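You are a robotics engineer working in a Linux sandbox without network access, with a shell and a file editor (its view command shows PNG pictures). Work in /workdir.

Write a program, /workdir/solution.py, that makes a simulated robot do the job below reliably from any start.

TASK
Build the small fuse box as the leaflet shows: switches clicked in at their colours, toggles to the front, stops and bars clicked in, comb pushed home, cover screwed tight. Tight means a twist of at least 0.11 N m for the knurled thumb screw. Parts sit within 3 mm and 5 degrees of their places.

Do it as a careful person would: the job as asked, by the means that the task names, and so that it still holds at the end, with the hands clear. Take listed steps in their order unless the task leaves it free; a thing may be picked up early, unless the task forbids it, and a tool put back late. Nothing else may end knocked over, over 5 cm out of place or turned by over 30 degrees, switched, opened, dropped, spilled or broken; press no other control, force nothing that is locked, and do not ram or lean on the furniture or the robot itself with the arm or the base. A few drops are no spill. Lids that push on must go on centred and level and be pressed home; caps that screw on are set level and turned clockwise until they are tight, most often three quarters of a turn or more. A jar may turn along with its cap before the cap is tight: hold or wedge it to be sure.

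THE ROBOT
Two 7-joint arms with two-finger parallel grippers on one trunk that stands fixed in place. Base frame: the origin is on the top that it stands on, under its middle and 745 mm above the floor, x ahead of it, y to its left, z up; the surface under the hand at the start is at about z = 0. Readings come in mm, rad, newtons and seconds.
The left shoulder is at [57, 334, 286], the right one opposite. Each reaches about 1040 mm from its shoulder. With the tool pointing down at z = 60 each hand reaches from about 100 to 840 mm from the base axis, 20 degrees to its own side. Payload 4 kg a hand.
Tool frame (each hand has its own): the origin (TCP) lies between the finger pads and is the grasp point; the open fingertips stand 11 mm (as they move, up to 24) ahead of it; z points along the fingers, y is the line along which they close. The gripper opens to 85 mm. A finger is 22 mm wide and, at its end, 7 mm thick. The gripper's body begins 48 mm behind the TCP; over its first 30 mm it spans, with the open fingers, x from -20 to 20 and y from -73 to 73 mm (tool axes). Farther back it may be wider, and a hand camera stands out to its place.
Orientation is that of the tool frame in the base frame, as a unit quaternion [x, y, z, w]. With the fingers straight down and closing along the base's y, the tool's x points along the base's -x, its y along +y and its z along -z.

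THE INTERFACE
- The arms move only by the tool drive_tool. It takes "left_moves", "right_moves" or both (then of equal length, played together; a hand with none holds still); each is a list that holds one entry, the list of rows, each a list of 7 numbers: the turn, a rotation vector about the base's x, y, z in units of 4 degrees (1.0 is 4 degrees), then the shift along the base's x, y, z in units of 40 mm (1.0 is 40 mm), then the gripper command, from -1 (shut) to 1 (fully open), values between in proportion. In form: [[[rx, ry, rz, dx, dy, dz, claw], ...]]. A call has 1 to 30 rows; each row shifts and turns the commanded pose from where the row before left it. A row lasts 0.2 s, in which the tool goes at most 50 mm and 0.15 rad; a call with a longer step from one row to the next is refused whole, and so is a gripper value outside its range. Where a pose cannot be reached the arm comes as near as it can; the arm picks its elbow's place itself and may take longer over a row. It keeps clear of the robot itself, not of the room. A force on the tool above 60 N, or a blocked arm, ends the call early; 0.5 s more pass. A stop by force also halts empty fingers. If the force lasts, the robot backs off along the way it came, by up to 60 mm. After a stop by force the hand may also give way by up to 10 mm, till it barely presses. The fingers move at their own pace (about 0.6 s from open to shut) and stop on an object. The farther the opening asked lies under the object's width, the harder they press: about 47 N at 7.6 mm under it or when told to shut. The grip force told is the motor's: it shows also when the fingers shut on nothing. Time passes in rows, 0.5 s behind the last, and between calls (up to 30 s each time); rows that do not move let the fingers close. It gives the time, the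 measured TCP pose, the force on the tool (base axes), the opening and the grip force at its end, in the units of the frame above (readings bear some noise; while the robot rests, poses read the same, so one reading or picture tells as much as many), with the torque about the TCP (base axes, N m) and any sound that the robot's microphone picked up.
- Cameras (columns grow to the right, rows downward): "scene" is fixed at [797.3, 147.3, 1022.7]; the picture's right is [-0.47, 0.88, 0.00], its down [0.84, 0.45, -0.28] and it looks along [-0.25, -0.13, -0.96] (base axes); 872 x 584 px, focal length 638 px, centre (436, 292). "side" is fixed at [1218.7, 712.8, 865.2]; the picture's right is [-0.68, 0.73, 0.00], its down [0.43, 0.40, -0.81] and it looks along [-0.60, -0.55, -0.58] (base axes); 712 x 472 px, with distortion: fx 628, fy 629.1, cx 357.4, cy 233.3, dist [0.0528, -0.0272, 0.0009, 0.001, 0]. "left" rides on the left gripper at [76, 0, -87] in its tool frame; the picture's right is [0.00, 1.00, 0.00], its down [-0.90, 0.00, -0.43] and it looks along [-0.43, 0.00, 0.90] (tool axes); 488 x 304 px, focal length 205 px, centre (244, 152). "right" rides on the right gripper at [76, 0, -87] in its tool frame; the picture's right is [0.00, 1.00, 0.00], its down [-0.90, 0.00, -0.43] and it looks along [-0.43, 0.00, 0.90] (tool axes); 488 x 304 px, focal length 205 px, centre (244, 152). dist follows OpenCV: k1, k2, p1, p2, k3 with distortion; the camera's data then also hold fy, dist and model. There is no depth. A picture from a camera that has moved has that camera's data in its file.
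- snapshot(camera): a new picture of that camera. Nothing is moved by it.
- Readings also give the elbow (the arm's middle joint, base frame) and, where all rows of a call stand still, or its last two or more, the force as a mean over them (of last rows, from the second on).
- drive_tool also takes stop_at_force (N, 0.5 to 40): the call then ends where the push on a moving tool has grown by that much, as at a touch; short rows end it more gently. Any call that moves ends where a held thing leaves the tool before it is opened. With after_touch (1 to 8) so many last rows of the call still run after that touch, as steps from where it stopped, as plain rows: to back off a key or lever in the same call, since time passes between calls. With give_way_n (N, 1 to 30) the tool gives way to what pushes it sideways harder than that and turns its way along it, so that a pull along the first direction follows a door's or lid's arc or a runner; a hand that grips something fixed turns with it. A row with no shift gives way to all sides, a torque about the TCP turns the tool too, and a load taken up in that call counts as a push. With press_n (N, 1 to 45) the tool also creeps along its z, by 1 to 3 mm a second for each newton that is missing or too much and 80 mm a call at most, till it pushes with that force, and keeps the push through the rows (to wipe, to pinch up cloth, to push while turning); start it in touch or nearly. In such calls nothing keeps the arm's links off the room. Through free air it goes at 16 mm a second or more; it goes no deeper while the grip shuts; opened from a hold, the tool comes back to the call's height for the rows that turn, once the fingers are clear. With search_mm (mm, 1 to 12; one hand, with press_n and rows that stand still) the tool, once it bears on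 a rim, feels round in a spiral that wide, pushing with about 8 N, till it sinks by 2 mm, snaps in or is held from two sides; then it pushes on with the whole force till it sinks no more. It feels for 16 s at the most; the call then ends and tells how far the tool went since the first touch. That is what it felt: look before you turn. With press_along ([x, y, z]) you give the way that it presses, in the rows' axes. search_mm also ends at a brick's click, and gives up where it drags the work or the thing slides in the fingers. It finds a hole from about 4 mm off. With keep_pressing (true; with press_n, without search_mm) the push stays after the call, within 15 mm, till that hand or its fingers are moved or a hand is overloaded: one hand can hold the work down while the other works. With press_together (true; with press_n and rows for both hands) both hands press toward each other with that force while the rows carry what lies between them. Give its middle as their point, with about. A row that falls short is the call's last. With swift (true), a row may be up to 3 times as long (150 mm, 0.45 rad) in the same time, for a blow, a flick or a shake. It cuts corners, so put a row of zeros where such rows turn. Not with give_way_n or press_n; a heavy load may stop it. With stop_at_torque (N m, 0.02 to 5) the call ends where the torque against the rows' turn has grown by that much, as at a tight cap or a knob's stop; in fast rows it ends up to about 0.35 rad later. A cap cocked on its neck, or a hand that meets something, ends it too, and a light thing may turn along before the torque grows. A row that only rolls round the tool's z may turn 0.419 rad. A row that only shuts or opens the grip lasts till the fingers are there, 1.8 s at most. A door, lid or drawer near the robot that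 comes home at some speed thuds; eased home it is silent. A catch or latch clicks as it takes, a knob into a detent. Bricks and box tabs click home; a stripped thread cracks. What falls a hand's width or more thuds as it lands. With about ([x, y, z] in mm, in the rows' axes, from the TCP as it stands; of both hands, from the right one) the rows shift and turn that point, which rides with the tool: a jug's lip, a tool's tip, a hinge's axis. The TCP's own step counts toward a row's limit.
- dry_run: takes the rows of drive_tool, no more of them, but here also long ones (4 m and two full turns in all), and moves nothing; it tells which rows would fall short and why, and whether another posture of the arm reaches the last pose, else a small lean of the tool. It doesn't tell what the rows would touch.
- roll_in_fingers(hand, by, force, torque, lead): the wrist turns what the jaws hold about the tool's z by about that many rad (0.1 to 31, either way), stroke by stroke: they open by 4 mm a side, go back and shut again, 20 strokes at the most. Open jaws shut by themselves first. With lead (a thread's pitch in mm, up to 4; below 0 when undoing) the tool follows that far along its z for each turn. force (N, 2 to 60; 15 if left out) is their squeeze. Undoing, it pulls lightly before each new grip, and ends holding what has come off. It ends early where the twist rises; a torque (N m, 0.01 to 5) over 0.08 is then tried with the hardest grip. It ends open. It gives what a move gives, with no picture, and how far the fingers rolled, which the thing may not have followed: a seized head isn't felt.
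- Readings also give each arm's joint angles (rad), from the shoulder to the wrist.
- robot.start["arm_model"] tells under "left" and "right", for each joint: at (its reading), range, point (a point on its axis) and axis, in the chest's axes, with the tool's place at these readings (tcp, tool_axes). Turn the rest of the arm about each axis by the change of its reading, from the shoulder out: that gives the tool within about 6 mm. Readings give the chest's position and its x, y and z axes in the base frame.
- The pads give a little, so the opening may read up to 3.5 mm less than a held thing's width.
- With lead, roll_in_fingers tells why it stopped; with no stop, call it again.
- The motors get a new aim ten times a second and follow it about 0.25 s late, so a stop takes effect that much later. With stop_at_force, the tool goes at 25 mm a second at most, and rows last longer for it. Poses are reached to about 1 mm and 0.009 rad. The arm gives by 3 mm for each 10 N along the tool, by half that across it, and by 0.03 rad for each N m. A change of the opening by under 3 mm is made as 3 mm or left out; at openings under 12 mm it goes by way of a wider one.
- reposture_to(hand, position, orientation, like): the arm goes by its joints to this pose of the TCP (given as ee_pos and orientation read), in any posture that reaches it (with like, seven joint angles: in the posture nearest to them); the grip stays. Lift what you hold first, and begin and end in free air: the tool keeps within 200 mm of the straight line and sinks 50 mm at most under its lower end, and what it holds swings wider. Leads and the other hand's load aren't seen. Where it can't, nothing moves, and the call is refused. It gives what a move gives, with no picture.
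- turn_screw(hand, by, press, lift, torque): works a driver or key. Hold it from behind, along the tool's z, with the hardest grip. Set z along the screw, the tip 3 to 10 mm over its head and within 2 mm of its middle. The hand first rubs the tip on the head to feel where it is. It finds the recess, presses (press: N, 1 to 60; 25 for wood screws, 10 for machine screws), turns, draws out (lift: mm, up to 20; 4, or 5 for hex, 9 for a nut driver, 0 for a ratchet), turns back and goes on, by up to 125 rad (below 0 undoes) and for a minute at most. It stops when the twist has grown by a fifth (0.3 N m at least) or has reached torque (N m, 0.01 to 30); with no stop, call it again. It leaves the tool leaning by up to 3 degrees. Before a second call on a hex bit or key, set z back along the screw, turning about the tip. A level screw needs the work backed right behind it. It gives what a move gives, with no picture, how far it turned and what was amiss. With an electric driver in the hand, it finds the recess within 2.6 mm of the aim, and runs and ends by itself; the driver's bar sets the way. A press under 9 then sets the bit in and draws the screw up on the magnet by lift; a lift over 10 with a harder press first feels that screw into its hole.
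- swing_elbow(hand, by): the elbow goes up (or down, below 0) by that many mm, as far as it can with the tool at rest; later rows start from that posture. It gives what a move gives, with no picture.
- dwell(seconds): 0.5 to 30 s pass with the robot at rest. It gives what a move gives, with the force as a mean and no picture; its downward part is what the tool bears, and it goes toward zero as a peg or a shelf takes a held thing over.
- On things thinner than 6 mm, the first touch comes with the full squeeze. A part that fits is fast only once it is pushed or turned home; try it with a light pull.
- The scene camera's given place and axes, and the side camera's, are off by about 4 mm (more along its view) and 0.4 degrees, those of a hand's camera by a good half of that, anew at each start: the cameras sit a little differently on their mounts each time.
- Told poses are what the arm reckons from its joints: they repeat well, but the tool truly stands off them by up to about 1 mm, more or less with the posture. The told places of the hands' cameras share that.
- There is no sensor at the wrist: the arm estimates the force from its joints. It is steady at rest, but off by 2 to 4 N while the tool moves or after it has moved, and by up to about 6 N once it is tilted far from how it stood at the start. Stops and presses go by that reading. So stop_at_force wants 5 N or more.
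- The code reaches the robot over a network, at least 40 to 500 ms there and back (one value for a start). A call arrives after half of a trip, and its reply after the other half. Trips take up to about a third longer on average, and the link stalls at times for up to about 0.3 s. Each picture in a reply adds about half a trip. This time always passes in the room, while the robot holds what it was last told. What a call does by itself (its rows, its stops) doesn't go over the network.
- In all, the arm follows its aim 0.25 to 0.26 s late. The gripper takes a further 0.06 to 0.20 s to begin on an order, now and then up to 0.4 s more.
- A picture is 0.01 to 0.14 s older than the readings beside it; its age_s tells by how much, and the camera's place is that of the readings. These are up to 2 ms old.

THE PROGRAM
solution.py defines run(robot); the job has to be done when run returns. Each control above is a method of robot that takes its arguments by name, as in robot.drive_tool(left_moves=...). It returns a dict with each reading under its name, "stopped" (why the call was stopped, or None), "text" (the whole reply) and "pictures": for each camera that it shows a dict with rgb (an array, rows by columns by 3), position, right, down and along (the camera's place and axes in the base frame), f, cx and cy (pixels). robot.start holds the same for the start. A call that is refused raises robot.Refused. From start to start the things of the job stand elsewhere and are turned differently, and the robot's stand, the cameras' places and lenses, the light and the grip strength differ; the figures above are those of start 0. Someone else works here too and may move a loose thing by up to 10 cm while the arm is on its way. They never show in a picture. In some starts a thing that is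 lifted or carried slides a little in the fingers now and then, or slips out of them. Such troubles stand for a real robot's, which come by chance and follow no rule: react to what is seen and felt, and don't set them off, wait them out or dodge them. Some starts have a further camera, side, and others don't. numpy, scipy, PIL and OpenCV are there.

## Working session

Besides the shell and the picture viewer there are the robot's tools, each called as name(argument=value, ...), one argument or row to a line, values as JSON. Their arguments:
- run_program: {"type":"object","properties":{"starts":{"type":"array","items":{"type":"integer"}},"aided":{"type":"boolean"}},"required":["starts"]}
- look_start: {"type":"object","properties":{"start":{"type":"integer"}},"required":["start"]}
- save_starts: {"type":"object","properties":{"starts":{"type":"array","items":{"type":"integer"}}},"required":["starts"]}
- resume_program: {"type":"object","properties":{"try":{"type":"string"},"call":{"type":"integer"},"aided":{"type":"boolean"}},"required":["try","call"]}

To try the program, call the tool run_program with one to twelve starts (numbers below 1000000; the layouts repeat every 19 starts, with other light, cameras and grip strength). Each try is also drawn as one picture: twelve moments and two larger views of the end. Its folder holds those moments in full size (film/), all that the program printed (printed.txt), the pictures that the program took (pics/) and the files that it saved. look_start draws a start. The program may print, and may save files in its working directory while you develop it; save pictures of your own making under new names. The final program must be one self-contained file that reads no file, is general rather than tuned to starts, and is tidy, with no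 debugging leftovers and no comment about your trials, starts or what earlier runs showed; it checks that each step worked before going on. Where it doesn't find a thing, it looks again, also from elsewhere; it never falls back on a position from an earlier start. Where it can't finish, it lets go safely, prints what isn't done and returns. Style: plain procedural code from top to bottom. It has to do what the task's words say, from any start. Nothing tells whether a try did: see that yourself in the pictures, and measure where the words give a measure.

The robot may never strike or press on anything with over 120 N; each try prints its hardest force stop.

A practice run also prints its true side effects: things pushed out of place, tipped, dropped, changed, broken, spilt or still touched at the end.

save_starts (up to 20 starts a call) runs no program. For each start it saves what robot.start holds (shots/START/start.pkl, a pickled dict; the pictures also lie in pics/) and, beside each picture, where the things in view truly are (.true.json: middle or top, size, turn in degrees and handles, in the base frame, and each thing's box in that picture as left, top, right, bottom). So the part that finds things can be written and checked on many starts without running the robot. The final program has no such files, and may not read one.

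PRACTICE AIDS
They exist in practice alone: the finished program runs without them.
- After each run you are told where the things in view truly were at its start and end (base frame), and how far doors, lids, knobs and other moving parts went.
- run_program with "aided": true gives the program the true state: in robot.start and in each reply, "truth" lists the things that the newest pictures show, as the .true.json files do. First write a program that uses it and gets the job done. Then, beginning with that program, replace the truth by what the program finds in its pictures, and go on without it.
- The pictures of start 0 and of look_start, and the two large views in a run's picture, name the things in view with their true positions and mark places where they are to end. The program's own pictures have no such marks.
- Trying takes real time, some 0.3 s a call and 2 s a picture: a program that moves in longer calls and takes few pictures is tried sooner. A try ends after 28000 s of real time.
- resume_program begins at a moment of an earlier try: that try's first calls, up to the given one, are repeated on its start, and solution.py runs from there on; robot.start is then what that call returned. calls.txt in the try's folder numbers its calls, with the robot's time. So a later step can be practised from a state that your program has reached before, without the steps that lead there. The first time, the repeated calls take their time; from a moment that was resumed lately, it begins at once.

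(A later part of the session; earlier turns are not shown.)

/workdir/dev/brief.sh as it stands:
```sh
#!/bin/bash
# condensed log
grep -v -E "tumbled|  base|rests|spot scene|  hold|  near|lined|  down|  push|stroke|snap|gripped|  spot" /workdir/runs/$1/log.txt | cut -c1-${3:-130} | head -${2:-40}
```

run_program(
  starts=[96,98,101,104,107,108,110,113],
)

```text
start 96: the program ran to its end; ended at 4120 s after 2052 calls; force stops 0; side effects: fusebox thumb0 on the floor; picture: runs/046_start96/film.png
truly, at the start (base frame, mm): fuse box base middle [455.0, -69.0, 46.0], turned -178.0 degrees; busbar comb middle [554.0, -395.0, 16.0], turned 90.0 degrees; fuse box cover middle [407.0, -350.0, 43.0], turned 90.0 degrees; main switch middle [467.0, 175.0, 46.0], turned 90.0 degrees; earth trip middle [467.0, 243.0, 46.0], turned 90.0 degrees; orange breaker middle [350.0, 115.0, 46.0], turned 90.0 degrees; yellow breaker middle [350.0, 165.0, 46.0], turned 90.0 degrees; yellow breaker middle [467.0, 115.0, 46.0], turned 90.0 degrees; orange breaker middle [350.0, 265.0, 46.0], turned 90.0 degrees; purple breaker middle [350.0, 215.0, 46.0], turned 90.0 degrees; purple breaker middle [350.0, 315.0, 46.0], turned 90.0 degrees; rail end stop middle [446.0, 315.0, 26.0], turned 180.0 degrees; rail end stop middle [488.0, 315.0, 26.0], turned 180.0 degrees; neutral bar middle [555.0, 155.0, 20.0], turned 90.0 degrees; earth bar middle [562.0, 261.0, 16.0], turned 96.0 degrees; knurled thumb screw middle [560.0, -285.0, 23.0], turned 90.0 degrees
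truly, at the end (base frame, mm): fuse box base middle [452.0, -68.0, 46.0], turned -177.0 degrees; busbar comb middle [424.0, -31.0, 56.0], turned -177.0 degrees; fuse box cover middle [452.0, -67.0, 67.0], turned -177.0 degrees; main switch middle [524.0, -69.0, 72.0], turned -177.0 degrees; earth trip middle [488.0, -71.0, 72.0], turned -177.0 degrees; orange breaker middle [461.0, -72.0, 72.0], turned -177.0 degrees; yellow breaker middle [443.0, -73.0, 72.0], turned -177.0 degrees; yellow breaker middle [425.0, -74.0, 72.0], turned -177.0 degrees; orange breaker middle [407.0, -75.0, 72.0], turned -177.0 degrees; purple breaker middle [389.0, -76.0, 72.0], turned -177.0 degrees; purple breaker middle [371.0, -77.0, 72.0], turned -177.0 degrees; rail end stop middle [358.0, -78.0, 52.0], turned 3.0 degrees; rail end stop middle [547.0, -67.0, 52.0], turned -177.0 degrees; neutral bar middle [506.0, -141.0, 44.0], turned 3.0 degrees; earth bar middle [406.0, -146.0, 44.0], turned -177.0 degrees; knurled thumb screw middle [917.0, -422.0, -734.0], turned 93.0 degrees
Not done: screw

start 98: the program ran to its end; ended at 2270 s after 1438 calls; force stops 0; side effects: none; picture: runs/046_start98/film.png
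truly, at the start (base frame, mm): fuse box base middle [503.0, -21.0, 46.0], turned 133.0 degrees; busbar comb middle [325.0, -318.0, 16.0], turned 45.0 degrees; fuse box cover middle [252.0, -182.0, 43.0], turned 45.0 degrees; main switch middle [666.0, 147.0, 46.0], turned 45.0 degrees; earth trip middle [714.0, 195.0, 46.0], turned 45.0 degrees; orange breaker middle [541.0, 187.0, 46.0], turned 45.0 degrees; yellow breaker middle [576.0, 223.0, 46.0], turned 45.0 degrees; yellow breaker middle [624.0, 105.0, 46.0], turned 45.0 degrees; orange breaker middle [647.0, 294.0, 46.0], turned 45.0 degrees; purple breaker middle [612.0, 258.0, 46.0], turned 45.0 degrees; purple breaker middle [682.0, 329.0, 46.0], turned 45.0 degrees; rail end stop middle [750.0, 261.0, 26.0], turned 135.0 degrees; rail end stop middle [780.0, 231.0, 26.0], turned 135.0 degrees; neutral bar middle [714.0, 71.0, 20.0], turned 45.0 degrees; earth bar middle [814.0, 146.0, 16.0], turned 78.0 degrees; knurled thumb screw middle [407.0, -244.0, 23.0], turned 45.0 degrees
truly, at the end (base frame, mm): fuse box base middle [503.0, -25.0, 46.0], turned 134.0 degrees; busbar comb middle [513.0, 20.0, 56.0], turned 134.0 degrees; fuse box cover middle [504.0, -25.0, 67.0], turned 134.0 degrees; main switch middle [549.0, -81.0, 72.0], turned 134.0 degrees; earth trip middle [524.0, -55.0, 72.0], turned 134.0 degrees; orange breaker middle [506.0, -35.0, 72.0], turned 134.0 degrees; yellow breaker middle [481.0, -9.0, 72.0], turned 134.0 degrees; yellow breaker middle [493.0, -22.0, 72.0], turned 134.0 degrees; orange breaker middle [469.0, 4.0, 72.0], turned 134.0 degrees; purple breaker middle [444.0, 30.0, 72.0], turned 134.0 degrees; purple breaker middle [456.0, 17.0, 72.0], turned 134.0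 degrees; rail end stop middle [565.0, -97.0, 52.0], turned -46.0 degrees; rail end stop middle [434.0, 40.0, 52.0], turned 134.0 degrees; neutral bar middle [483.0, -114.0, 44.0], turned 134.0 degrees; earth bar middle [414.0, -41.0, 44.0], turned 134.0 degrees; knurled thumb screw middle [422.0, 53.0, 85.0], turned 17.0 degrees
The fuse box is built.

start 101: the program ran to its end; ended at 3956 s after 2212 calls; force stops 0; side effects: none; picture: runs/046_start101/film.png
truly, at the start (base frame, mm): fuse box base middle [469.0, 20.0, 46.0], turned 130.0 degrees; busbar comb middle [325.0, -318.0, 16.0], turned 45.0 degrees; fuse box cover middle [252.0, -182.0, 43.0], turned 45.0 degrees; main switch middle [666.0, 147.0, 46.0], turned 45.0 degrees; earth trip middle [714.0, 195.0, 46.0], turned 45.0 degrees; orange breaker middle [541.0, 187.0, 46.0], turned 45.0 degrees; yellow breaker middle [576.0, 223.0, 46.0], turned 45.0 degrees; yellow breaker middle [624.0, 105.0, 46.0], turned 45.0 degrees; orange breaker middle [647.0, 293.0, 46.0], turned 45.0 degrees; purple breaker middle [612.0, 258.0, 46.0], turned 45.0 degrees; purple breaker middle [682.0, 329.0, 46.0], turned 45.0 degrees; rail end stop middle [750.0, 261.0, 26.0], turned 135.0 degrees; rail end stop middle [780.0, 231.0, 26.0], turned 135.0 degrees; neutral bar middle [719.0, 52.0, 16.0], turned 85.0 degrees; earth bar middle [795.0, 152.0, 20.0], turned 45.0 degrees; knurled thumb screw middle [417.0, -259.0, 22.0], turned -107.0 degrees
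truly, at the end (base frame, mm): fuse box base middle [470.0, 17.0, 46.0], turned 130.0 degrees; busbar comb middle [481.0, 63.0, 56.0], turned 130.0 degrees; fuse box cover middle [470.0, 18.0, 67.0], turned 130.0 degrees; main switch middle [512.0, -41.0, 72.0], turned 130.0 degrees; earth trip middle [489.0, -14.0, 72.0], turned 130.0 degrees; orange breaker middle [437.0, 49.0, 72.0], turned 130.0 degrees; yellow breaker middle [460.0, 21.0, 72.0], turned 130.0 degrees; yellow breaker middle [448.0, 35.0, 72.0], turned 130.0 degrees; orange breaker middle [472.0, 7.0, 72.0], turned 130.0 degrees; purple breaker middle [414.0, 76.0, 72.0], turned 130.0 degrees; purple breaker middle [425.0, 62.0, 72.0], turned 130.0 degrees; rail end stop middle [526.0, -58.0, 52.0], turned -51.0 degrees; rail end stop middle [405.0, 87.0, 52.0], turned 130.0 degrees; neutral bar middle [443.0, -70.0, 44.0], turned 130.0 degrees; earth bar middle [379.0, 7.0, 44.0], turned 130.0 degrees; knurled thumb screw middle [538.0, -73.0, 85.0], turned -137.0 degrees
The fuse box is built.

start 104: the program ran to its end; ended at 3083 s after 1578 calls; force stops 0; side effects: none; picture: runs/046_start104/film.png
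truly, at the start (base frame, mm): fuse box base middle [508.0, -10.0, 46.0], turned 46.0 degrees; busbar comb middle [325.0, -318.0, 16.0], turned 45.0 degrees; fuse box cover middle [252.0, -182.0, 43.0], turned 45.0 degrees; main switch middle [666.0, 147.0, 46.0], turned 45.0 degrees; earth trip middle [714.0, 195.0, 46.0], turned 45.0 degrees; orange breaker middle [541.0, 187.0, 46.0], turned 45.0 degrees; yellow breaker middle [576.0, 223.0, 46.0], turned 45.0 degrees; yellow breaker middle [624.0, 105.0, 46.0], turned 45.0 degrees; orange breaker middle [647.0, 294.0, 46.0], turned 45.0 degrees; purple breaker middle [612.0, 258.0, 46.0], turned 45.0 degrees; purple breaker middle [682.0, 329.0, 46.0], turned 45.0 degrees; rail end stop middle [750.0, 261.0, 26.0], turned 135.0 degrees; rail end stop middle [780.0, 231.0, 26.0], turned 135.0 degrees; neutral bar middle [714.0, 71.0, 20.0], turned 45.0 degrees; earth bar middle [795.0, 152.0, 20.0], turned 45.0 degrees; knurled thumb screw middle [407.0, -244.0, 23.0], turned 45.0 degrees
truly, at the end (base frame, mm): fuse box base middle [517.0, -13.0, 46.0], turned 43.0 degrees; busbar comb middle [562.0, -22.0, 56.0], turned 43.0 degrees; fuse box cover middle [518.0, -13.0, 67.0], turned 43.0 degrees; main switch middle [461.0, -59.0, 72.0], turned 43.0 degrees; earth trip middle [487.0, -34.0, 72.0], turned 43.0 degrees; orange breaker middle [507.0, -15.0, 72.0], turned 43.0 degrees; yellow breaker middle [533.0, 9.0, 72.0], turned 44.0 degrees; yellow breaker middle [520.0, -3.0, 72.0], turned 43.0 degrees; orange breaker middle [546.0, 22.0, 72.0], turned 44.0 degrees; purple breaker middle [559.0, 34.0, 72.0], turned 43.0 degrees; purple breaker middle [572.0, 47.0, 72.0], turned 44.0 degrees; rail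 end stop middle [445.0, -74.0, 52.0], turned -136.0 degrees; rail end stop middle [582.0, 56.0, 52.0], turned 44.0 degrees; neutral bar middle [428.0, 8.0, 44.0], turned 43.0 degrees; earth bar middle [501.0, 77.0, 44.0], turned 43.0 degrees; knurled thumb screw middle [431.0, -87.0, 85.0], turned 50.0 degrees
Not done: screw

start 107: the program ran to its end; ended at 4023 s after 1865 calls; force stops 0; side effects: none; picture: runs/046_start107/film.png
truly, at the start (base frame, mm): fuse box base middle [451.0, -5.0, 46.0], turned 131.0 degrees; busbar comb middle [325.0, -318.0, 16.0], turned 45.0 degrees; fuse box cover middle [252.0, -182.0, 43.0], turned 45.0 degrees; main switch middle [666.0, 147.0, 46.0], turned 45.0 degrees; earth trip middle [714.0, 195.0, 46.0], turned 45.0 degrees; orange breaker middle [541.0, 187.0, 46.0], turned 45.0 degrees; yellow breaker middle [576.0, 223.0, 46.0], turned 45.0 degrees; yellow breaker middle [624.0, 105.0, 46.0], turned 45.0 degrees; orange breaker middle [647.0, 293.0, 46.0], turned 45.0 degrees; purple breaker middle [612.0, 258.0, 46.0], turned 45.0 degrees; purple breaker middle [682.0, 329.0, 46.0], turned 45.0 degrees; rail end stop middle [750.0, 261.0, 26.0], turned 135.0 degrees; rail end stop middle [780.0, 231.0, 26.0], turned 135.0 degrees; neutral bar middle [714.0, 71.0, 20.0], turned 45.0 degrees; earth bar middle [795.0, 152.0, 20.0], turned 45.0 degrees; knurled thumb screw middle [407.0, -244.0, 23.0], turned 45.0 degrees
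truly, at the end (base frame, mm): fuse box base middle [451.0, -4.0, 46.0], turned 131.0 degrees; busbar comb middle [325.0, -318.0, 16.0], turned 45.0 degrees; fuse box cover middle [252.0, -182.0, 43.0], turned 45.0 degrees; main switch middle [494.0, -62.0, 72.0], turned 131.0 degrees; earth trip middle [471.0, -35.0, 72.0], turned 131.0 degrees; orange breaker middle [418.0, 27.0, 72.0], turned 131.0 degrees; yellow breaker middle [442.0, -1.0, 72.0], turned 131.0 degrees; yellow breaker middle [430.0, 13.0, 72.0], turned 131.0 degrees; orange breaker middle [453.0, -14.0, 72.0], turned 131.0 degrees; purple breaker middle [406.0, 40.0, 72.0], turned 131.0 degrees; purple breaker middle [395.0, 54.0, 72.0], turned 131.0 degrees; rail end stop middle [509.0, -79.0, 52.0], turned -49.0 degrees; rail end stop middle [542.0, 188.0, 13.0], turned 148.0 degrees; neutral bar middle [714.0, 70.0, 20.0], turned 45.0 degrees; earth bar middle [796.0, 152.0, 20.0], turned 45.0 degrees; knurled thumb screw middle [407.0, -244.0, 23.0], turned 45.0 degrees
Not done: end stop, blue bar, green bar, comb, cover, screw, screw

start 108: the program ran to its end; ended at 2038 s after 696 calls; force stops 0; side effects: fusebox trip on the floor; picture: runs/046_start108/film.png
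truly, at the start (base frame, mm): fuse box base middle [461.0, -99.0, 46.0], turned -1.0 degrees; busbar comb middle [554.0, -395.0, 16.0], turned 90.0 degrees; fuse box cover middle [407.0, -350.0, 43.0], turned 90.0 degrees; main switch middle [467.0, 175.0, 46.0], turned 90.0 degrees; earth trip middle [467.0, 243.0, 46.0], turned 90.0 degrees; orange breaker middle [350.0, 115.0, 46.0], turned 90.0 degrees; yellow breaker middle [350.0, 165.0, 46.0], turned 90.0 degrees; yellow breaker middle [467.0, 115.0, 46.0], turned 90.0 degrees; orange breaker middle [350.0, 265.0, 46.0], turned 90.0 degrees; purple breaker middle [350.0, 215.0, 46.0], turned 90.0 degrees; purple breaker middle [350.0, 315.0, 46.0], turned 90.0 degrees; rail end stop middle [446.0, 315.0, 26.0], turned 180.0 degrees; rail end stop middle [488.0, 315.0, 26.0], turned 180.0 degrees; neutral bar middle [555.0, 155.0, 20.0], turned 90.0 degrees; earth bar middle [555.0, 270.0, 20.0], turned 90.0 degrees; knurled thumb screw middle [570.0, -265.0, 22.0], turned -93.0 degrees
truly, at the end (base frame, mm): fuse box base middle [461.0, -100.0, 46.0], turned -1.0 degrees; busbar comb middle [554.0, -395.0, 16.0], turned 90.0 degrees; fuse box cover middle [407.0, -350.0, 43.0], turned 90.0 degrees; main switch middle [389.0, -94.0, 72.0], turned 0.0 degrees; earth trip middle [2019.0, 190.0, -727.0], turned -53.0 degrees; orange breaker middle [350.0, 115.0, 46.0], turned 90.0 degrees; yellow breaker middle [350.0, 165.0, 46.0], turned 90.0 degrees; yellow breaker middle [467.0, 115.0, 46.0], turned 90.0 degrees; orange breaker middle [350.0, 265.0, 46.0], turned 90.0 degrees; purple breaker middle [350.0, 215.0, 46.0], turned 90.0 degrees; purple breaker middle [350.0, 315.0, 46.0], turned 90.0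 degrees; rail end stop middle [446.0, 315.0, 26.0], turned 180.0 degrees; rail end stop middle [488.0, 315.0, 26.0], turned 180.0 degrees; neutral bar middle [535.0, 161.0, 20.0], turned 113.0 degrees; earth bar middle [555.0, 270.0, 20.0], turned 90.0 degrees; knurled thumb screw middle [570.0, -265.0, 22.0], turned -93.0 degrees
Not done: dark switch, orange switch, yellow switch, yellow switch, orange switch, purple switch, purple switch, end stop, end stop, blue bar, green bar, comb, cover, screw, screw

start 110: the program ran to its end; ended at 1987 s after 777 calls; force stops 0; side effects: none; picture: runs/046_start110/film.png
truly, at the start (base frame, mm): fuse box base middle [443.0, -60.0, 46.0], turned 90.0 degrees; busbar comb middle [554.0, -395.0, 16.0], turned 90.0 degrees; fuse box cover middle [407.0, -350.0, 43.0], turned 90.0 degrees; main switch middle [467.0, 175.0, 46.0], turned 90.0 degrees; earth trip middle [467.0, 243.0, 46.0], turned 90.0 degrees; orange breaker middle [350.0, 115.0, 46.0], turned 90.0 degrees; yellow breaker middle [350.0, 165.0, 46.0], turned 90.0 degrees; yellow breaker middle [467.0, 115.0, 46.0], turned 90.0 degrees; orange breaker middle [350.0, 265.0, 46.0], turned 90.0 degrees; purple breaker middle [350.0, 215.0, 46.0], turned 90.0 degrees; purple breaker middle [350.0, 315.0, 46.0], turned 90.0 degrees; rail end stop middle [446.0, 315.0, 26.0], turned 180.0 degrees; rail end stop middle [488.0, 315.0, 26.0], turned 180.0 degrees; neutral bar middle [555.0, 155.0, 20.0], turned 90.0 degrees; earth bar middle [546.0, 280.0, 16.0], turned 93.0 degrees; knurled thumb screw middle [560.0, -270.0, 22.0], turned 148.0 degrees
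truly, at the end (base frame, mm): fuse box base middle [443.0, -60.0, 46.0], turned 90.0 degrees; busbar comb middle [554.0, -395.0, 16.0], turned 90.0 degrees; fuse box cover middle [407.0, -350.0, 43.0], turned 90.0 degrees; main switch middle [438.0, -132.0, 72.0], turned 90.0 degrees; earth trip middle [272.0, -70.0, 39.0], turned 1.0 degrees; orange breaker middle [350.0, 115.0, 46.0], turned 90.0 degrees; yellow breaker middle [350.0, 165.0, 46.0], turned 90.0 degrees; yellow breaker middle [467.0, 115.0, 46.0], turned 90.0 degrees; orange breaker middle [350.0, 265.0, 46.0], turned 90.0 degrees; purple breaker middle [350.0, 215.0, 46.0], turned 90.0 degrees; purple breaker middle [350.0, 315.0, 46.0], turned 90.0 degrees; rail end stop middle [446.0, 315.0, 26.0], turned 180.0 degrees; rail end stop middle [488.0, 315.0, 26.0], turned 180.0 degrees; neutral bar middle [555.0, 155.0, 20.0], turned 90.0 degrees; earth bar middle [546.0, 280.0, 16.0], turned 93.0 degrees; knurled thumb screw middle [560.0, -270.0, 22.0], turned 148.0 degrees
Not done: dark switch, orange switch, yellow switch, yellow switch, orange switch, purple switch, purple switch, end stop, end stop, blue bar, green bar, comb, cover, screw, screw

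start 113: the program ran to its end; ended at 3964 s after 1877 calls; force stops 0; side effects: none; picture: runs/046_start113/film.png
truly, at the start (base frame, mm): fuse box base middle [483.0, -2.0, 46.0], turned 45.0 degrees; busbar comb middle [325.0, -318.0, 16.0], turned 45.0 degrees; fuse box cover middle [251.0, -201.0, 43.0], turned -135.0 degrees; main switch middle [666.0, 147.0, 46.0], turned 45.0 degrees; earth trip middle [714.0, 195.0, 46.0], turned 45.0 degrees; orange breaker middle [541.0, 187.0, 46.0], turned 45.0 degrees; yellow breaker middle [576.0, 223.0, 46.0], turned 45.0 degrees; yellow breaker middle [624.0, 105.0, 46.0], turned 45.0 degrees; orange breaker middle [647.0, 294.0, 46.0], turned 45.0 degrees; purple breaker middle [612.0, 258.0, 46.0], turned 45.0 degrees; purple breaker middle [682.0, 329.0, 46.0], turned 45.0 degrees; rail end stop middle [750.0, 261.0, 26.0], turned 135.0 degrees; rail end stop middle [780.0, 231.0, 26.0], turned 135.0 degrees; neutral bar middle [714.0, 71.0, 20.0], turned 45.0 degrees; earth bar middle [795.0, 152.0, 20.0], turned 45.0 degrees; knurled thumb screw middle [407.0, -244.0, 23.0], turned 45.0 degrees
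truly, at the end (base frame, mm): fuse box base middle [482.0, -3.0, 46.0], turned 45.0 degrees; busbar comb middle [528.0, -12.0, 56.0], turned 45.0 degrees; fuse box cover middle [483.0, -3.0, 67.0], turned 45.0 degrees; main switch middle [428.0, -50.0, 72.0], turned 45.0 degrees; earth trip middle [453.0, -25.0, 72.0], turned 45.0 degrees; orange breaker middle [511.0, 32.0, 72.0], turned 45.0 degrees; yellow breaker middle [498.0, 19.0, 72.0], turned 45.0 degrees; yellow breaker middle [485.0, 7.0, 72.0], turned 45.0 degrees; orange breaker middle [472.0, -6.0, 72.0], turned 45.0 degrees; purple breaker middle [523.0, 45.0, 72.0], turned 45.0 degrees; purple breaker middle [536.0, 57.0, 72.0], turned 45.0 degrees; rail end stop middle [412.0, -66.0, 52.0], turned -135.0 degrees; rail end stop middle [546.0, 67.0, 52.0], turned 45.0 degrees; neutral bar middle [393.0, 15.0, 44.0], turned 45.0 degrees; earth bar middle [464.0, 86.0, 44.0], turned -135.0 degrees; knurled thumb screw middle [-25.0, -83.0, 11.0], turned -49.0 degrees
Not done: screw
```

```bash
cd /workdir; for s in 96 98 101 104 107 108 110 113; do echo "== $s"; grep -h "DROPPED\|=====\|END\|drag" runs/046_start$s/log.txt | awk '/=====/{last=$1" "$4" "$5; next} {print last" | "$0}' | cut -c1-170; done
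```

```text
== 96
[375 end stop | [398 664] DROPPED end stop [435.3,312.1,139.6] kit [5.8,-382.3,129.] ['thud']
[482 green bar | [526 877] DROPPED green bar [483.5,219.4,134.5] kit [-39.2,-287.6,123.3] ['thud']
[637 cover cpu | [681 1170] DROPPED cover [485.,-77.5,182.6] kit [-28.6,9.,171.1] []
[735 screw cpu | [761 1324] DROPPED screw [575.,-66.,203.8] kit [-119.1,0.7,192.8] ['thud, thud']
[735 screw cpu | [927 1698] DROPPED screw [385.3,173.6,102.7] kit [61.3,-245.5,92.] []
[735 screw cpu | [1057 1995] DROPPED screw [385.,174.7,136.8] kit [61.6,-246.4,126.1] ['thud']
[1560 screw cpu | [2050 4120] END 15 cpu 482.27
== 98
[114 orange switch | [133 225] DROPPED orange switch [525.2,-47.6,186.6] kit [-33.5,2.8,175.6] []
[376 purple switch | [402 672] DROPPED purple switch [447.7,-13.9,187.5] kit [44.7,36.6,176.3] []
[618 end stop | [675 1167] DROPPED end stop [420.3,59.6,167.4] kit [117.4,5.9,156.2] []
[739 blue bar | [755 1310] DROPPED blue bar [714.6,70.5,66.6] kit [-75.3,-216.4,55.4] []
[739 blue bar | [778 1346] DROPPED blue bar [713.6,69.5,47.2] kit [-75.6,-214.9,36.3] []
[1234 screw cpu | [1435 2270] END 16 cpu 216.16
== 101
[33 red switch | [48 108] DROPPED red switch [664.7,146.2,75.8] kit [-27.8,-231.8,64.6] []
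[91 dark switch | [114 203] DROPPED dark switch [457.7,32.1,187.2] kit [16.5,0.4,176.6] []
[212 yellow switch | [226 376] DROPPED yellow switch [576.5,220.9,75.5] kit [85.9,-212.2,64.9] []
[421 end stop | [1026 1921] DROPPED end stop [707.8,177.,46.7] kit [-30.7,-285.2,36.] []
[421 end stop | [1051 1978] DROPPED end stop [589.,-56.9,167.4] kit [-134.8,-43.6,156.] ['thud']
[1191 end stop | [1213 2300] DROPPED end stop [746.2,209.4,141.6] kit [-30.3,-334.9,130.8] ['thud']
[1262 blue bar | [1328 2485] DROPPED blue bar [471.3,-62.,158.2] kit [-63.3,49.8,147.5] []
[1262 blue bar | [1411 2658] DROPPED blue bar [678.4,340.5,64.] kit [113.2,-367.,52.8] []
[1593 screw cpu | [1614 2981] DROPPED screw [507.,-26.,205.] kit [-58.4,-0.6,194.2] ['thud, thud']
[1876 screw cpu | [2210 3956] END 16 cpu 691.32
== 104
[72 dark switch | [95 180] DROPPED dark switch [456.,16.7,186.7] kit [-15.8,55.8,176.1] ['thud']
[242 orange switch | [265 535] DROPPED orange switch [464.6,20.1,186.6] kit [-13.5,57.5,175.7] []
[242 orange switch | [371 776] DROPPED orange switch [681.2,156.5,160.3] kit [237.8,6.9,149.5] ['thud']
[531 purple switch | [549 1024] DROPPED purple switch [610.,68.7,187.] kit [125.,-6.7,176.4] []
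[1135 screw cpu | [1158 2037] DROPPED screw [601.3,-1.1,205.] kit [70.3,-51.4,194.2] ['thud']
[1135 screw cpu | [1176 2080] drag None
[1135 screw cpu | [1301 2415] drag None
[1135 screw cpu | [1453 2787] drag None
[1135 screw cpu | [1571 3082] END 15 cpu 334.53
== 107
[252 purple switch | [268 525] DROPPED purple switch [611.6,259.,79.2] kit [95.6,-292.2,68.3] []
[397 end stop | [575 1112] DROPPED end stop [398.9,83.3,166.8] kit [99.3,-15.6,155.7] ['thud']
[397 end stop | [710 1426] DROPPED end stop [621.,162.9,149.3] kit [15.7,-236.3,138.6] ['thud']
[397 end stop | [737 1495] DROPPED end stop [597.1,235.3,142.7] kit [86.3,-265.1,132.1] ['thud']
[397 end stop | [889 1815] DROPPED end stop [326.7,46.2,167.2] kit [117.9,63.4,155.9] ['thud']
[397 end stop | [933 1917] DROPPED end stop [700.7,107.6,146.8] kit [-78.,-261.,136.] ['thud']
[397 end stop | [983 2036] DROPPED end stop [375.1,28.2,168.] kit [72.7,38.2,156.7] []
[397 end stop | [1001 2079] drag ('left', array([276.80645531,  14.23999841,  41.20427685]), array([-5.000000e+01,  6.123234e-15,  0.000000e+00]))
[397 end stop | [1038 2186] drag ('left', array([276.04868644,  14.99910832,  40.5264494 ]), array([-5.000000e+01,  6.123234e-15,  0.000000e+00]))
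[397 end stop | [1079 2297] drag ('left', array([275.99587555,  15.16637009,  40.42242627]), array([-5.000000e+01,  6.123234e-15,  0.000000e+00]))
[397 end stop | [1276 2750] DROPPED end stop [371.1,46.9,166.9] kit [89.6,29.2,155.7] ['thud']
[397 end stop | [1359 2950] drag ('left', array([259.5146991 ,  33.52440571,  35.6712931 ]), array([-43.30127019, -25.        ,   0.        ]))
[397 end stop | [1416 3117] drag ('right', array([257.78734561,  39.39377237,  37.13594283]), array([-48.29629131, -12.94095226,   0.        ]))
[397 end stop | [1674 3742] DROPPED end stop [433.8,4.8,167.1] kit [16.9,8.8,155.9] []
[397 end stop | [1808 4010] DROPPED end stop [568.5,192.,144.8] kit [72.,-215.3,134.1] ['thud']
[397 end stop | [1814 4020] END 9 cpu 505.37
== 108
[72 dark switch | [94 206] DROPPED dark switch [419.8,-87.8,186.2] kit [-41.6,12.2,175.2] []
[72 dark switch | [695 2037] END 1 cpu 392.44
== 110
[28 red switch | [51 121] DROPPED red switch [410.2,-159.,186.8] kit [-99.1,31.7,175.8] []
[143 dark switch | [173 354] DROPPED dark switch [416.7,-45.2,187.] kit [14.8,26.,176.1] ['thud']
[143 dark switch | [776 1986] END 1 cpu 405.57
== 113
[468 green bar | [515 845] DROPPED green bar [423.4,83.5,159.2] kit [18.8,103.5,148.1] ['thud']
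[608 comb cpu | [632 1061] DROPPED comb [569.3,30.,168.8] kit [84.3,-37.7,158.] ['thud']
[835 cover cpu | [883 1630] DROPPED cover [519.2,-30.3,181.8] kit [6.,-45.1,171.] []
[942 screw cpu | [963 1801] DROPPED screw [339.6,-61.6,204.4] kit [-143.1,60.8,193.6] ['thud']
[1306 screw cpu | [1876 3963] END 15 cpu 424.47
```

```bash
cd /workdir; dev/brief.sh 046_start108 60 140 | sed -n 12,48p; echo ======; dev/brief.sh 046_start110 90 140 | sed -n 12,70p
```

```text
[72 167] plan left cost 0.50 grip 45 True tool [466.3,242.9,192.5] -89.87 lean 0.08
[77 175] plan left cost 0.01 grip 45 True tool [468.,241.8,192.5] -89.88 lean 0.09
[90 201]   TEST DROP dark switch
[94 206] DROPPED dark switch [419.8,-87.8,186.2] kit [-41.6,12.2,175.2] []
[95 206]   * drive_tool None ['thud'] 
[100 215]   gone blue bar 0.07 -0.30 1.07
[100 215] survey: missing ['dark switch', 'holder']
[116 259] inspect [419.8,-87.8,186.2] ['dark switch'] 3
[130 303] inspect [511.4,-60.5,5.] ['dark switch'] 3
[142 345] inspect [361.4,-60.9,5.] ['dark switch'] 3
[162 402] inspect [510.4,239.5,5.] ['dark switch'] 3
[179 454] inspect [512.3,-360.5,5.] ['dark switch'] 3
[199 508] inspect [320.3,298.9,5.] ['dark switch'] 3
[217 562] inspect [322.5,-421.1,5.] ['dark switch'] 3
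[217 562] no plan 0
[222 585] survey: missing ['dark switch', 'holder']
[237 627] inspect [419.8,-87.8,186.2] ['dark switch'] 3
[253 673] inspect [511.4,-60.5,5.] ['dark switch'] 3
[267 716] inspect [361.4,-60.9,5.] ['dark switch'] 3
[283 770] inspect [510.4,239.5,5.] ['dark switch'] 3
[298 820] inspect [512.3,-360.5,5.] ['dark switch'] 3
[316 872] inspect [320.3,298.9,5.] ['dark switch'] 3
[335 926] inspect [322.5,-421.1,5.] ['dark switch'] 3
[335 926] no plan 0
[340 948] survey: missing ['dark switch', 'holder']
[356 992] inspect [419.8,-87.8,186.2] ['dark switch'] 3
[369 1034] inspect [511.4,-60.5,5.] ['dark switch'] 3
[384 1078] inspect [361.4,-60.9,5.] ['dark switch'] 3
[404 1134] inspect [510.4,239.5,5.] ['dark switch'] 3
[423 1188] inspect [512.3,-360.5,5.] ['dark switch'] 3
[441 1240] inspect [320.3,298.9,5.] ['dark switch'] 3
[461 1295] inspect [322.5,-421.1,5.] ['dark switch'] 3
[461 1295] no plan 0
[466 1317] survey: missing ['dark switch', 'holder']
[480 1358] inspect [419.8,-87.8,186.2] ['dark switch'] 3
[496 1405] inspect [511.4,-60.5,5.] ['dark switch'] 3
[509 1448] inspect [361.4,-60.9,5.] ['dark switch'] 3
======
[57 129] survey: missing ['red switch', 'holder']
[71 166] inspect [410.2,-159.,186.8] ['red switch'] 3
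[71 166] plan left cost 5.16 grip 45 False tool [338.7,-76.7,187.6] 25.25 lean 38.29
[79 202]   askew [367.3,-62.7,55.7] share 0.58
[79 202] plan left cost 4.26 grip 45 False tool [338.7,-76.6,187.6] 25.26 lean 38.21
[92 221] put down at [584.,-125.,46.] -0.03 z row [-0.,0.,1.] tool z [70.9,-0.,-55.4]
[99 249] plan right cost 0.90 grip 45 True tool [584.9,-125.1,192.5] -0.03 lean 0.08
[106 264] plan right cost 0.00 grip 45 True tool [584.6,-124.6,192.5] 0.20 lean 0.08
[143 314]   sits [-0.1,-0.,-0.] 0.25 share 0.65
[143 314] ===== dark switch cpu 37.34 MB 234
[143 314] plan left cost 0.90 grip 45 True tool [466.4,243.8,192.5] -89.95 lean 0.08
[152 326] plan left cost 0.01 grip 45 True tool [467.,243.,192.5] -90.03 lean 0.08
[169 350]   TEST DROP dark switch
[173 353]   * drive_tool None ['thud'] 
[173 354] DROPPED dark switch [416.7,-45.2,187.] kit [14.8,26.,176.1] ['thud']
[179 362] survey: missing ['dark switch', 'holder']
[191 398] inspect [416.7,-45.2,187.] ['dark switch'] 3
[206 438] inspect [510.7,-59.6,5.] ['dark switch'] 3
[221 478] inspect [360.7,-59.6,5.] ['dark switch'] 3
[241 528] inspect [510.9,240.4,5.] ['dark switch'] 3
[261 579] inspect [510.5,-359.6,5.] ['dark switch'] 3
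[278 624] inspect [320.9,300.5,5.] ['dark switch'] 3
[294 672] inspect [320.5,-419.5,5.] ['dark switch'] 3
[294 672] no plan 0
[299 689] survey: missing ['dark switch', 'holder']
[315 728] inspect [416.7,-45.2,187.] ['dark switch'] 3
[329 769] inspect [510.7,-59.6,5.] ['dark switch'] 3
[345 810] inspect [360.7,-59.6,5.] ['dark switch'] 3
[365 860] inspect [510.9,240.4,5.] ['dark switch'] 3
[381 907] inspect [510.5,-359.6,5.] ['dark switch'] 3
[401 955] inspect [320.9,300.5,5.] ['dark switch'] 3
[419 1003] inspect [320.5,-419.5,5.] ['dark switch'] 3
[419 1003] no plan 0
[424 1020] survey: missing ['dark switch', 'holder']
[438 1057] inspect [416.7,-45.2,187.] ['dark switch'] 3
[450 1094] inspect [510.7,-59.6,5.] ['dark switch'] 3
[466 1132] inspect [360.7,-59.6,5.] ['dark switch'] 3
[482 1177] inspect [510.9,240.4,5.] ['dark switch'] 3
[499 1225] inspect [510.5,-359.6,5.] ['dark switch'] 3
[513 1268] inspect [320.9,300.5,5.] ['dark switch'] 3
[532 1317] inspect [320.5,-419.5,5.] ['dark switch'] 3
[532 1317] no plan 0
[536 1333] survey: missing ['dark switch', 'holder']
[550 1370] inspect [416.7,-45.2,187.] ['dark switch'] 3
[566 1413] inspect [510.7,-59.6,5.] ['dark switch'] 3
[581 1453] inspect [360.7,-59.6,5.] ['dark switch'] 3
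[601 1504] inspect [510.9,240.4,5.] ['dark switch'] 3
[618 1552] inspect [510.5,-359.6,5.] ['dark switch'] 3
[636 1599] inspect [320.9,300.5,5.] ['dark switch'] 3
[654 1648] inspect [320.5,-419.5,5.] ['dark switch'] 3
[654 1648] no plan 0
[657 1663] survey: missing ['dark switch', 'holder']
[672 1701] inspect [416.7,-45.2,187.] ['dark switch'] 3
[688 1744] inspect [510.7,-59.6,5.] ['dark switch'] 3
[702 1782] inspect [360.7,-59.6,5.] ['dark switch'] 3
[719 1829] inspect [510.9,240.4,5.] ['dark switch'] 3
[736 1877] inspect [510.5,-359.6,5.] ['dark switch'] 3
[753 1923] inspect [320.9,300.5,5.] ['dark switch'] 3
[772 1972] inspect [320.5,-419.5,5.] ['dark switch'] 3
```

```bash
cd /workdir; cat dev/t34.py | head -20; cat dev/t39.py; cat dev/t40.py; grep "tumbled" runs/046_start110/log.txt | awk '$1=="[191"||$1=="[221"' | cut -c1-140; ls runs/046_start110/pics | grep png | sed -n 25,45p | tr '\n' ' '
```

```text
# crops of inspect pictures round a base-frame point
from R import *
import sys
ims=[]
for run,s,P,last in eval(sys.argv[1]):
    recs=[r for r in records(rundir(run,s)) if r['call']<=last and r['camera']!='scene'][-3:]
    for r in recs:
        p=restore(r);u,v=project(p,np.array([P],float))[0]
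        S=2.2;im=cv2.resize(p.raw,None,fx=S,fy=S,interpolation=cv2.INTER_CUBIC);u,v=int(np.clip(u,0,488)*S),int(np.clip(v,0,304)*S)
        k=np.pad(im,((400,400),(400,400),(0,0)))[v+400-125:v+400+125,u+400-125:u+400+125].copy();cv2.putText(k,f'{s}:{r["call"]}',(3,15),0,0.5,(255,0,0),1);ims.append(k)
show(ims,6)
# collects the inspect cases into small files
from R import *
import re
cases=[]
for d in sorted(glob.glob('/workdir/runs/0*')):
    run=int(os.path.basename(d)[:3])
    if run not in eval(sys.argv[1]) or not os.path.exists(d+'/dump.pkl'): continue
    L_=[(int(m[1]),np.array(eval(m[2])),eval(m[3])) for m in re.finditer(r'\[(\d+) \d+\] inspect (\[.*?\]) (\[.*?\]) 3',open(d+'/log.txt').read())]
    if not L_: continue
    recs=records(d);seen={}
    for call,place,names in L_:
        if place[2]==5 or not names: continue
        key=(names[0],tuple((place[:2]/40).round()))
        seen[key]=seen.get(key,0)+1
        if seen[key]>2: continue
        rs=[r for r in recs if r['call']<=call and r['camera']!='scene'][-3:]
        pickle.dump((names[0],place,rs),open(f'/workdir/dev/cases/{run}_{d.split("start")[-1]}_{call}.pkl','wb'))
# spot_tumbled over the stored cases; compares with the best pose ever found
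from R import *
import L
L.log=lambda *a:None
files=sorted(f for f in glob.glob('cases/*.pkl') if any(os.path.basename(f).startswith(a) for a in sys.argv[2:]))
ims=[]
for f in files:
    name,place,rs=pickle.load(open(f,'rb'));ps=[restore(r) for r in rs]
    c=[t for t in state.things if t.name==name and t.pose is None]
    if not c: continue
    t=min(c,key=lambda t:1e9 if t.last is None else np.linalg.norm(t.last-place));t.former=[]
    for p in ps: expect(p,surroundings())
    t0=time.process_time();spot_tumbled(ps,t,place);dt=time.process_time()-t0
    ref=f.replace('cases/','refs/');old=pickle.load(open(ref,'rb')) if os.path.exists(ref) else (0,None)
    share=0 if t.pose is None else fit(ps,t.kind.shape,t.pose,[1]*6,surroundings(t),None,(2,1.5),shift(*t.kind.middle))[1]
    if share>old[0]: pickle.dump((share,t.pose),open(ref,'wb'))
    print(os.path.basename(f)[:-4],name[:8],'-' if t.pose is None else f'{middle_of(t).round()} {t.pose[2,:3].round(1)}',f'{share:.2f} best {old[0]:.2f}','WORSE'*int(share<old[0]-0.07),'BETTER'*int(share>old[0]+0.07),f'{dt:.0f}s',flush=True)
    P=place*[1,1,0]+[0,0,30] if t.pose is None else middle_of(t)
    for p in ps:
        S=2 if t.kind.size.max()>40 else 4;S=1 if t.kind.big or t.pose is None else S
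        im=overlay(p,[] if t.pose is None else [(t.kind.shape,t.pose)],S,surroundings(t));u,v=(project(p,P[None])[0].clip(0,p.size)*S).astype(int)
        k=np.pad(im,((100,100),(100,100),(0,0)))[v:v+200,u:u+200].copy();cv2.putText(k,os.path.basename(f)[:-4],(3,15),0,0.5,(255,0,0),1);ims.append(k)
show(ims,9,f'/workdir/pics/{sys.argv[1]}.png')
148_right.png 154_right.png 168_right.png 178_left.png 184_left.png 192_left.png 207_scene.png 213_right.png 217_right.png 220_right.png 226_right.png 231_right.png 237_right.png 243_right.png 248_right.png 253_right.png 264_left.png 269_left.png 275_left.png 286_right.png 291_right.png 
```

```bash
cd /workdir; python - <<'EOF'
import cv2,numpy as np
d='runs/046_start110/pics/'
a=cv2.imread(d+'207_scene.png')
b=[cv2.imread(d+f) for f in ('243_right.png','248_right.png','253_right.png')]
a=cv2.resize(a[100:404,150:638],(488,304))
cv2.imwrite('pics/v.png',np.vstack([np.hstack([a,b[0]]),np.hstack([b[1],b[2]])]))
EOF
```

```text
(no output)
```

View /workdir/pics/v.png

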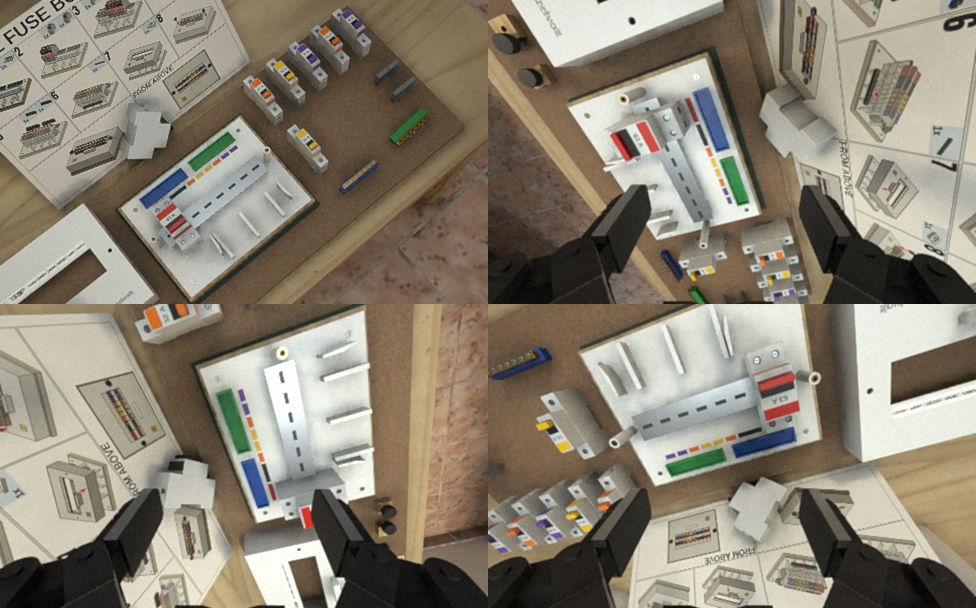

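```bash
cd /workdir; grep leaflet runs/046_start110/log.txt; echo == 104; dev/brief.sh 046_start104 400 150 | awk -F'[][ ]' '$2>=1150' | head -24; echo == 113; dev/brief.sh 046_start113 400 150 | awk -F'[][ ]' '$2>=955' | head -44
```

```text
[3 8] leaflet [3.5,178.2] 1.00
[28 79] leaflet [3.6,178.1] 1.00
== 104
[1154 2033]   TEST DROP screw
[1158 2036]   * drive_tool None ['thud'] 
[1158 2037] DROPPED screw [601.3,-1.1,205.] kit [70.3,-51.4,194.2] ['thud']
[1162 2048] survey: missing []
[1162 2048]   face grips 820 0 inf
[1162 2048] no plan 1
[1176 2080] inspect [602.3,92.2,22.] ['screw'] 3
[1176 2080]   face grips 820 0 inf
[1176 2080] no plan 1
[1176 2080] drag None
[1186 2121] inspect [604.5,87.2,16.8] ['screw'] 3
[1186 2121]   face grips 820 0 inf
[1186 2121] no plan 1
[1189 2142] survey: missing []
[1202 2179] inspect [529.8,-50.,5.] ['screw'] 3
[1216 2214] inspect [423.7,56.,5.] ['screw'] 3
[1232 2255] inspect [741.9,162.2,5.] ['screw'] 3
[1248 2289] inspect [317.8,-262.2,5.] ['screw'] 3
[1265 2329] inspect [649.9,338.9,5.] ['screw'] 3
[1285 2368] inspect [141.,-170.4,5.] ['screw'] 3
[1285 2368]   face grips 820 0 inf
[1285 2368] no plan 1
[1301 2415] inspect [606.6,87.5,16.6] ['screw'] 3
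[1301 2415]   face grips 820 0 inf
== 113
[959 1796]   TEST DROP screw
[963 1799]   * drive_tool None ['thud'] 
[963 1801] DROPPED screw [339.6,-61.6,204.4] kit [-143.1,60.8,193.6] ['thud']
[967 1809] survey: missing ['screw']
[983 1850] inspect [339.6,-61.6,204.4] ['screw'] 3
[998 1887] inspect [622.1,42.1,21.4] ['screw'] 3
[1010 1928] inspect [580.2,86.8,21.4] ['screw'] 3
[1022 1970] inspect [531.,-49.,5.] ['screw'] 3
[1038 2007] inspect [424.8,56.9,5.] ['screw'] 3
[1054 2050] inspect [742.8,163.4,5.] ['screw'] 3
[1069 2084] inspect [319.2,-261.4,5.] ['screw'] 3
[1089 2129] inspect [650.6,340.1,5.] ['screw'] 3
[1107 2168] inspect [142.3,-169.8,5.] ['screw'] 3
[1107 2168] plan right cost 0.90 grip 22 True tool [445.3,-205.1,161.3] -90.00 lean 0.08
[1112 2186] plan right cost 0.41 grip 22 True tool [445.8,-205.,161.3] -90.00 lean 0.08
[1137 2228]   feel 0.00 0.00 [-0.,0.1,2.9] [-0.5,0.7,-0.8]
[1138 2228]   * drive_tool stopped in row 1 (right hand): the force on the tool changed by as much as was asked; the  [] 
[1138 2229]   felt in [-1.3,-0.4,-0.6] [-2.9,1.7,0.]
[1140 2232]   thread True [-1.4,-0.1,-0.6] pulled [0.1,0.,0.] [-3.6,0.9,-10.2]
[1148 2244]   sits [0.1,0.5,-0.] 0.01 share 0.85
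[1306 2469]   sits [-0.8,0.6,-0.] 0.01 share 0.82
[1306 2469] ===== screw cpu 219.25 MB 255
[1306 2469] no plan 0
[1311 2478] survey: missing ['screw']
[1324 2517] inspect [339.6,-61.6,204.4] ['screw'] 3
[1338 2552] inspect [597.2,65.4,21.4] ['screw'] 3
[1352 2596] inspect [578.7,88.3,21.4] ['screw'] 3
[1364 2638] inspect [531.,-49.,5.] ['screw'] 3
[1377 2672] inspect [424.8,56.9,5.] ['screw'] 3
[1393 2714] inspect [742.8,163.4,5.] ['screw'] 3
[1409 2750] inspect [319.2,-261.4,5.] ['screw'] 3
[1425 2791] inspect [650.6,340.1,5.] ['screw'] 3
[1445 2831] inspect [142.3,-169.8,5.] ['screw'] 3
[1445 2831] no plan 0
[1450 2846] survey: missing ['screw']
[1464 2885] inspect [339.6,-61.6,204.4] ['screw'] 3
[1480 2922] inspect [596.6,70.5,21.4] ['screw'] 3
[1494 2967] inspect [631.9,34.9,21.4] ['screw'] 3
[1510 3013] inspect [531.,-49.,5.] ['screw'] 3
[1526 3050] inspect [424.8,56.9,5.] ['screw'] 3
[1540 3090] inspect [742.8,163.4,5.] ['screw'] 3
[1556 3126] inspect [319.2,-261.4,5.] ['screw'] 3
[1572 3166] inspect [650.6,340.1,5.] ['screw'] 3
[1588 3203] inspect [142.3,-169.8,5.] ['screw'] 3
```

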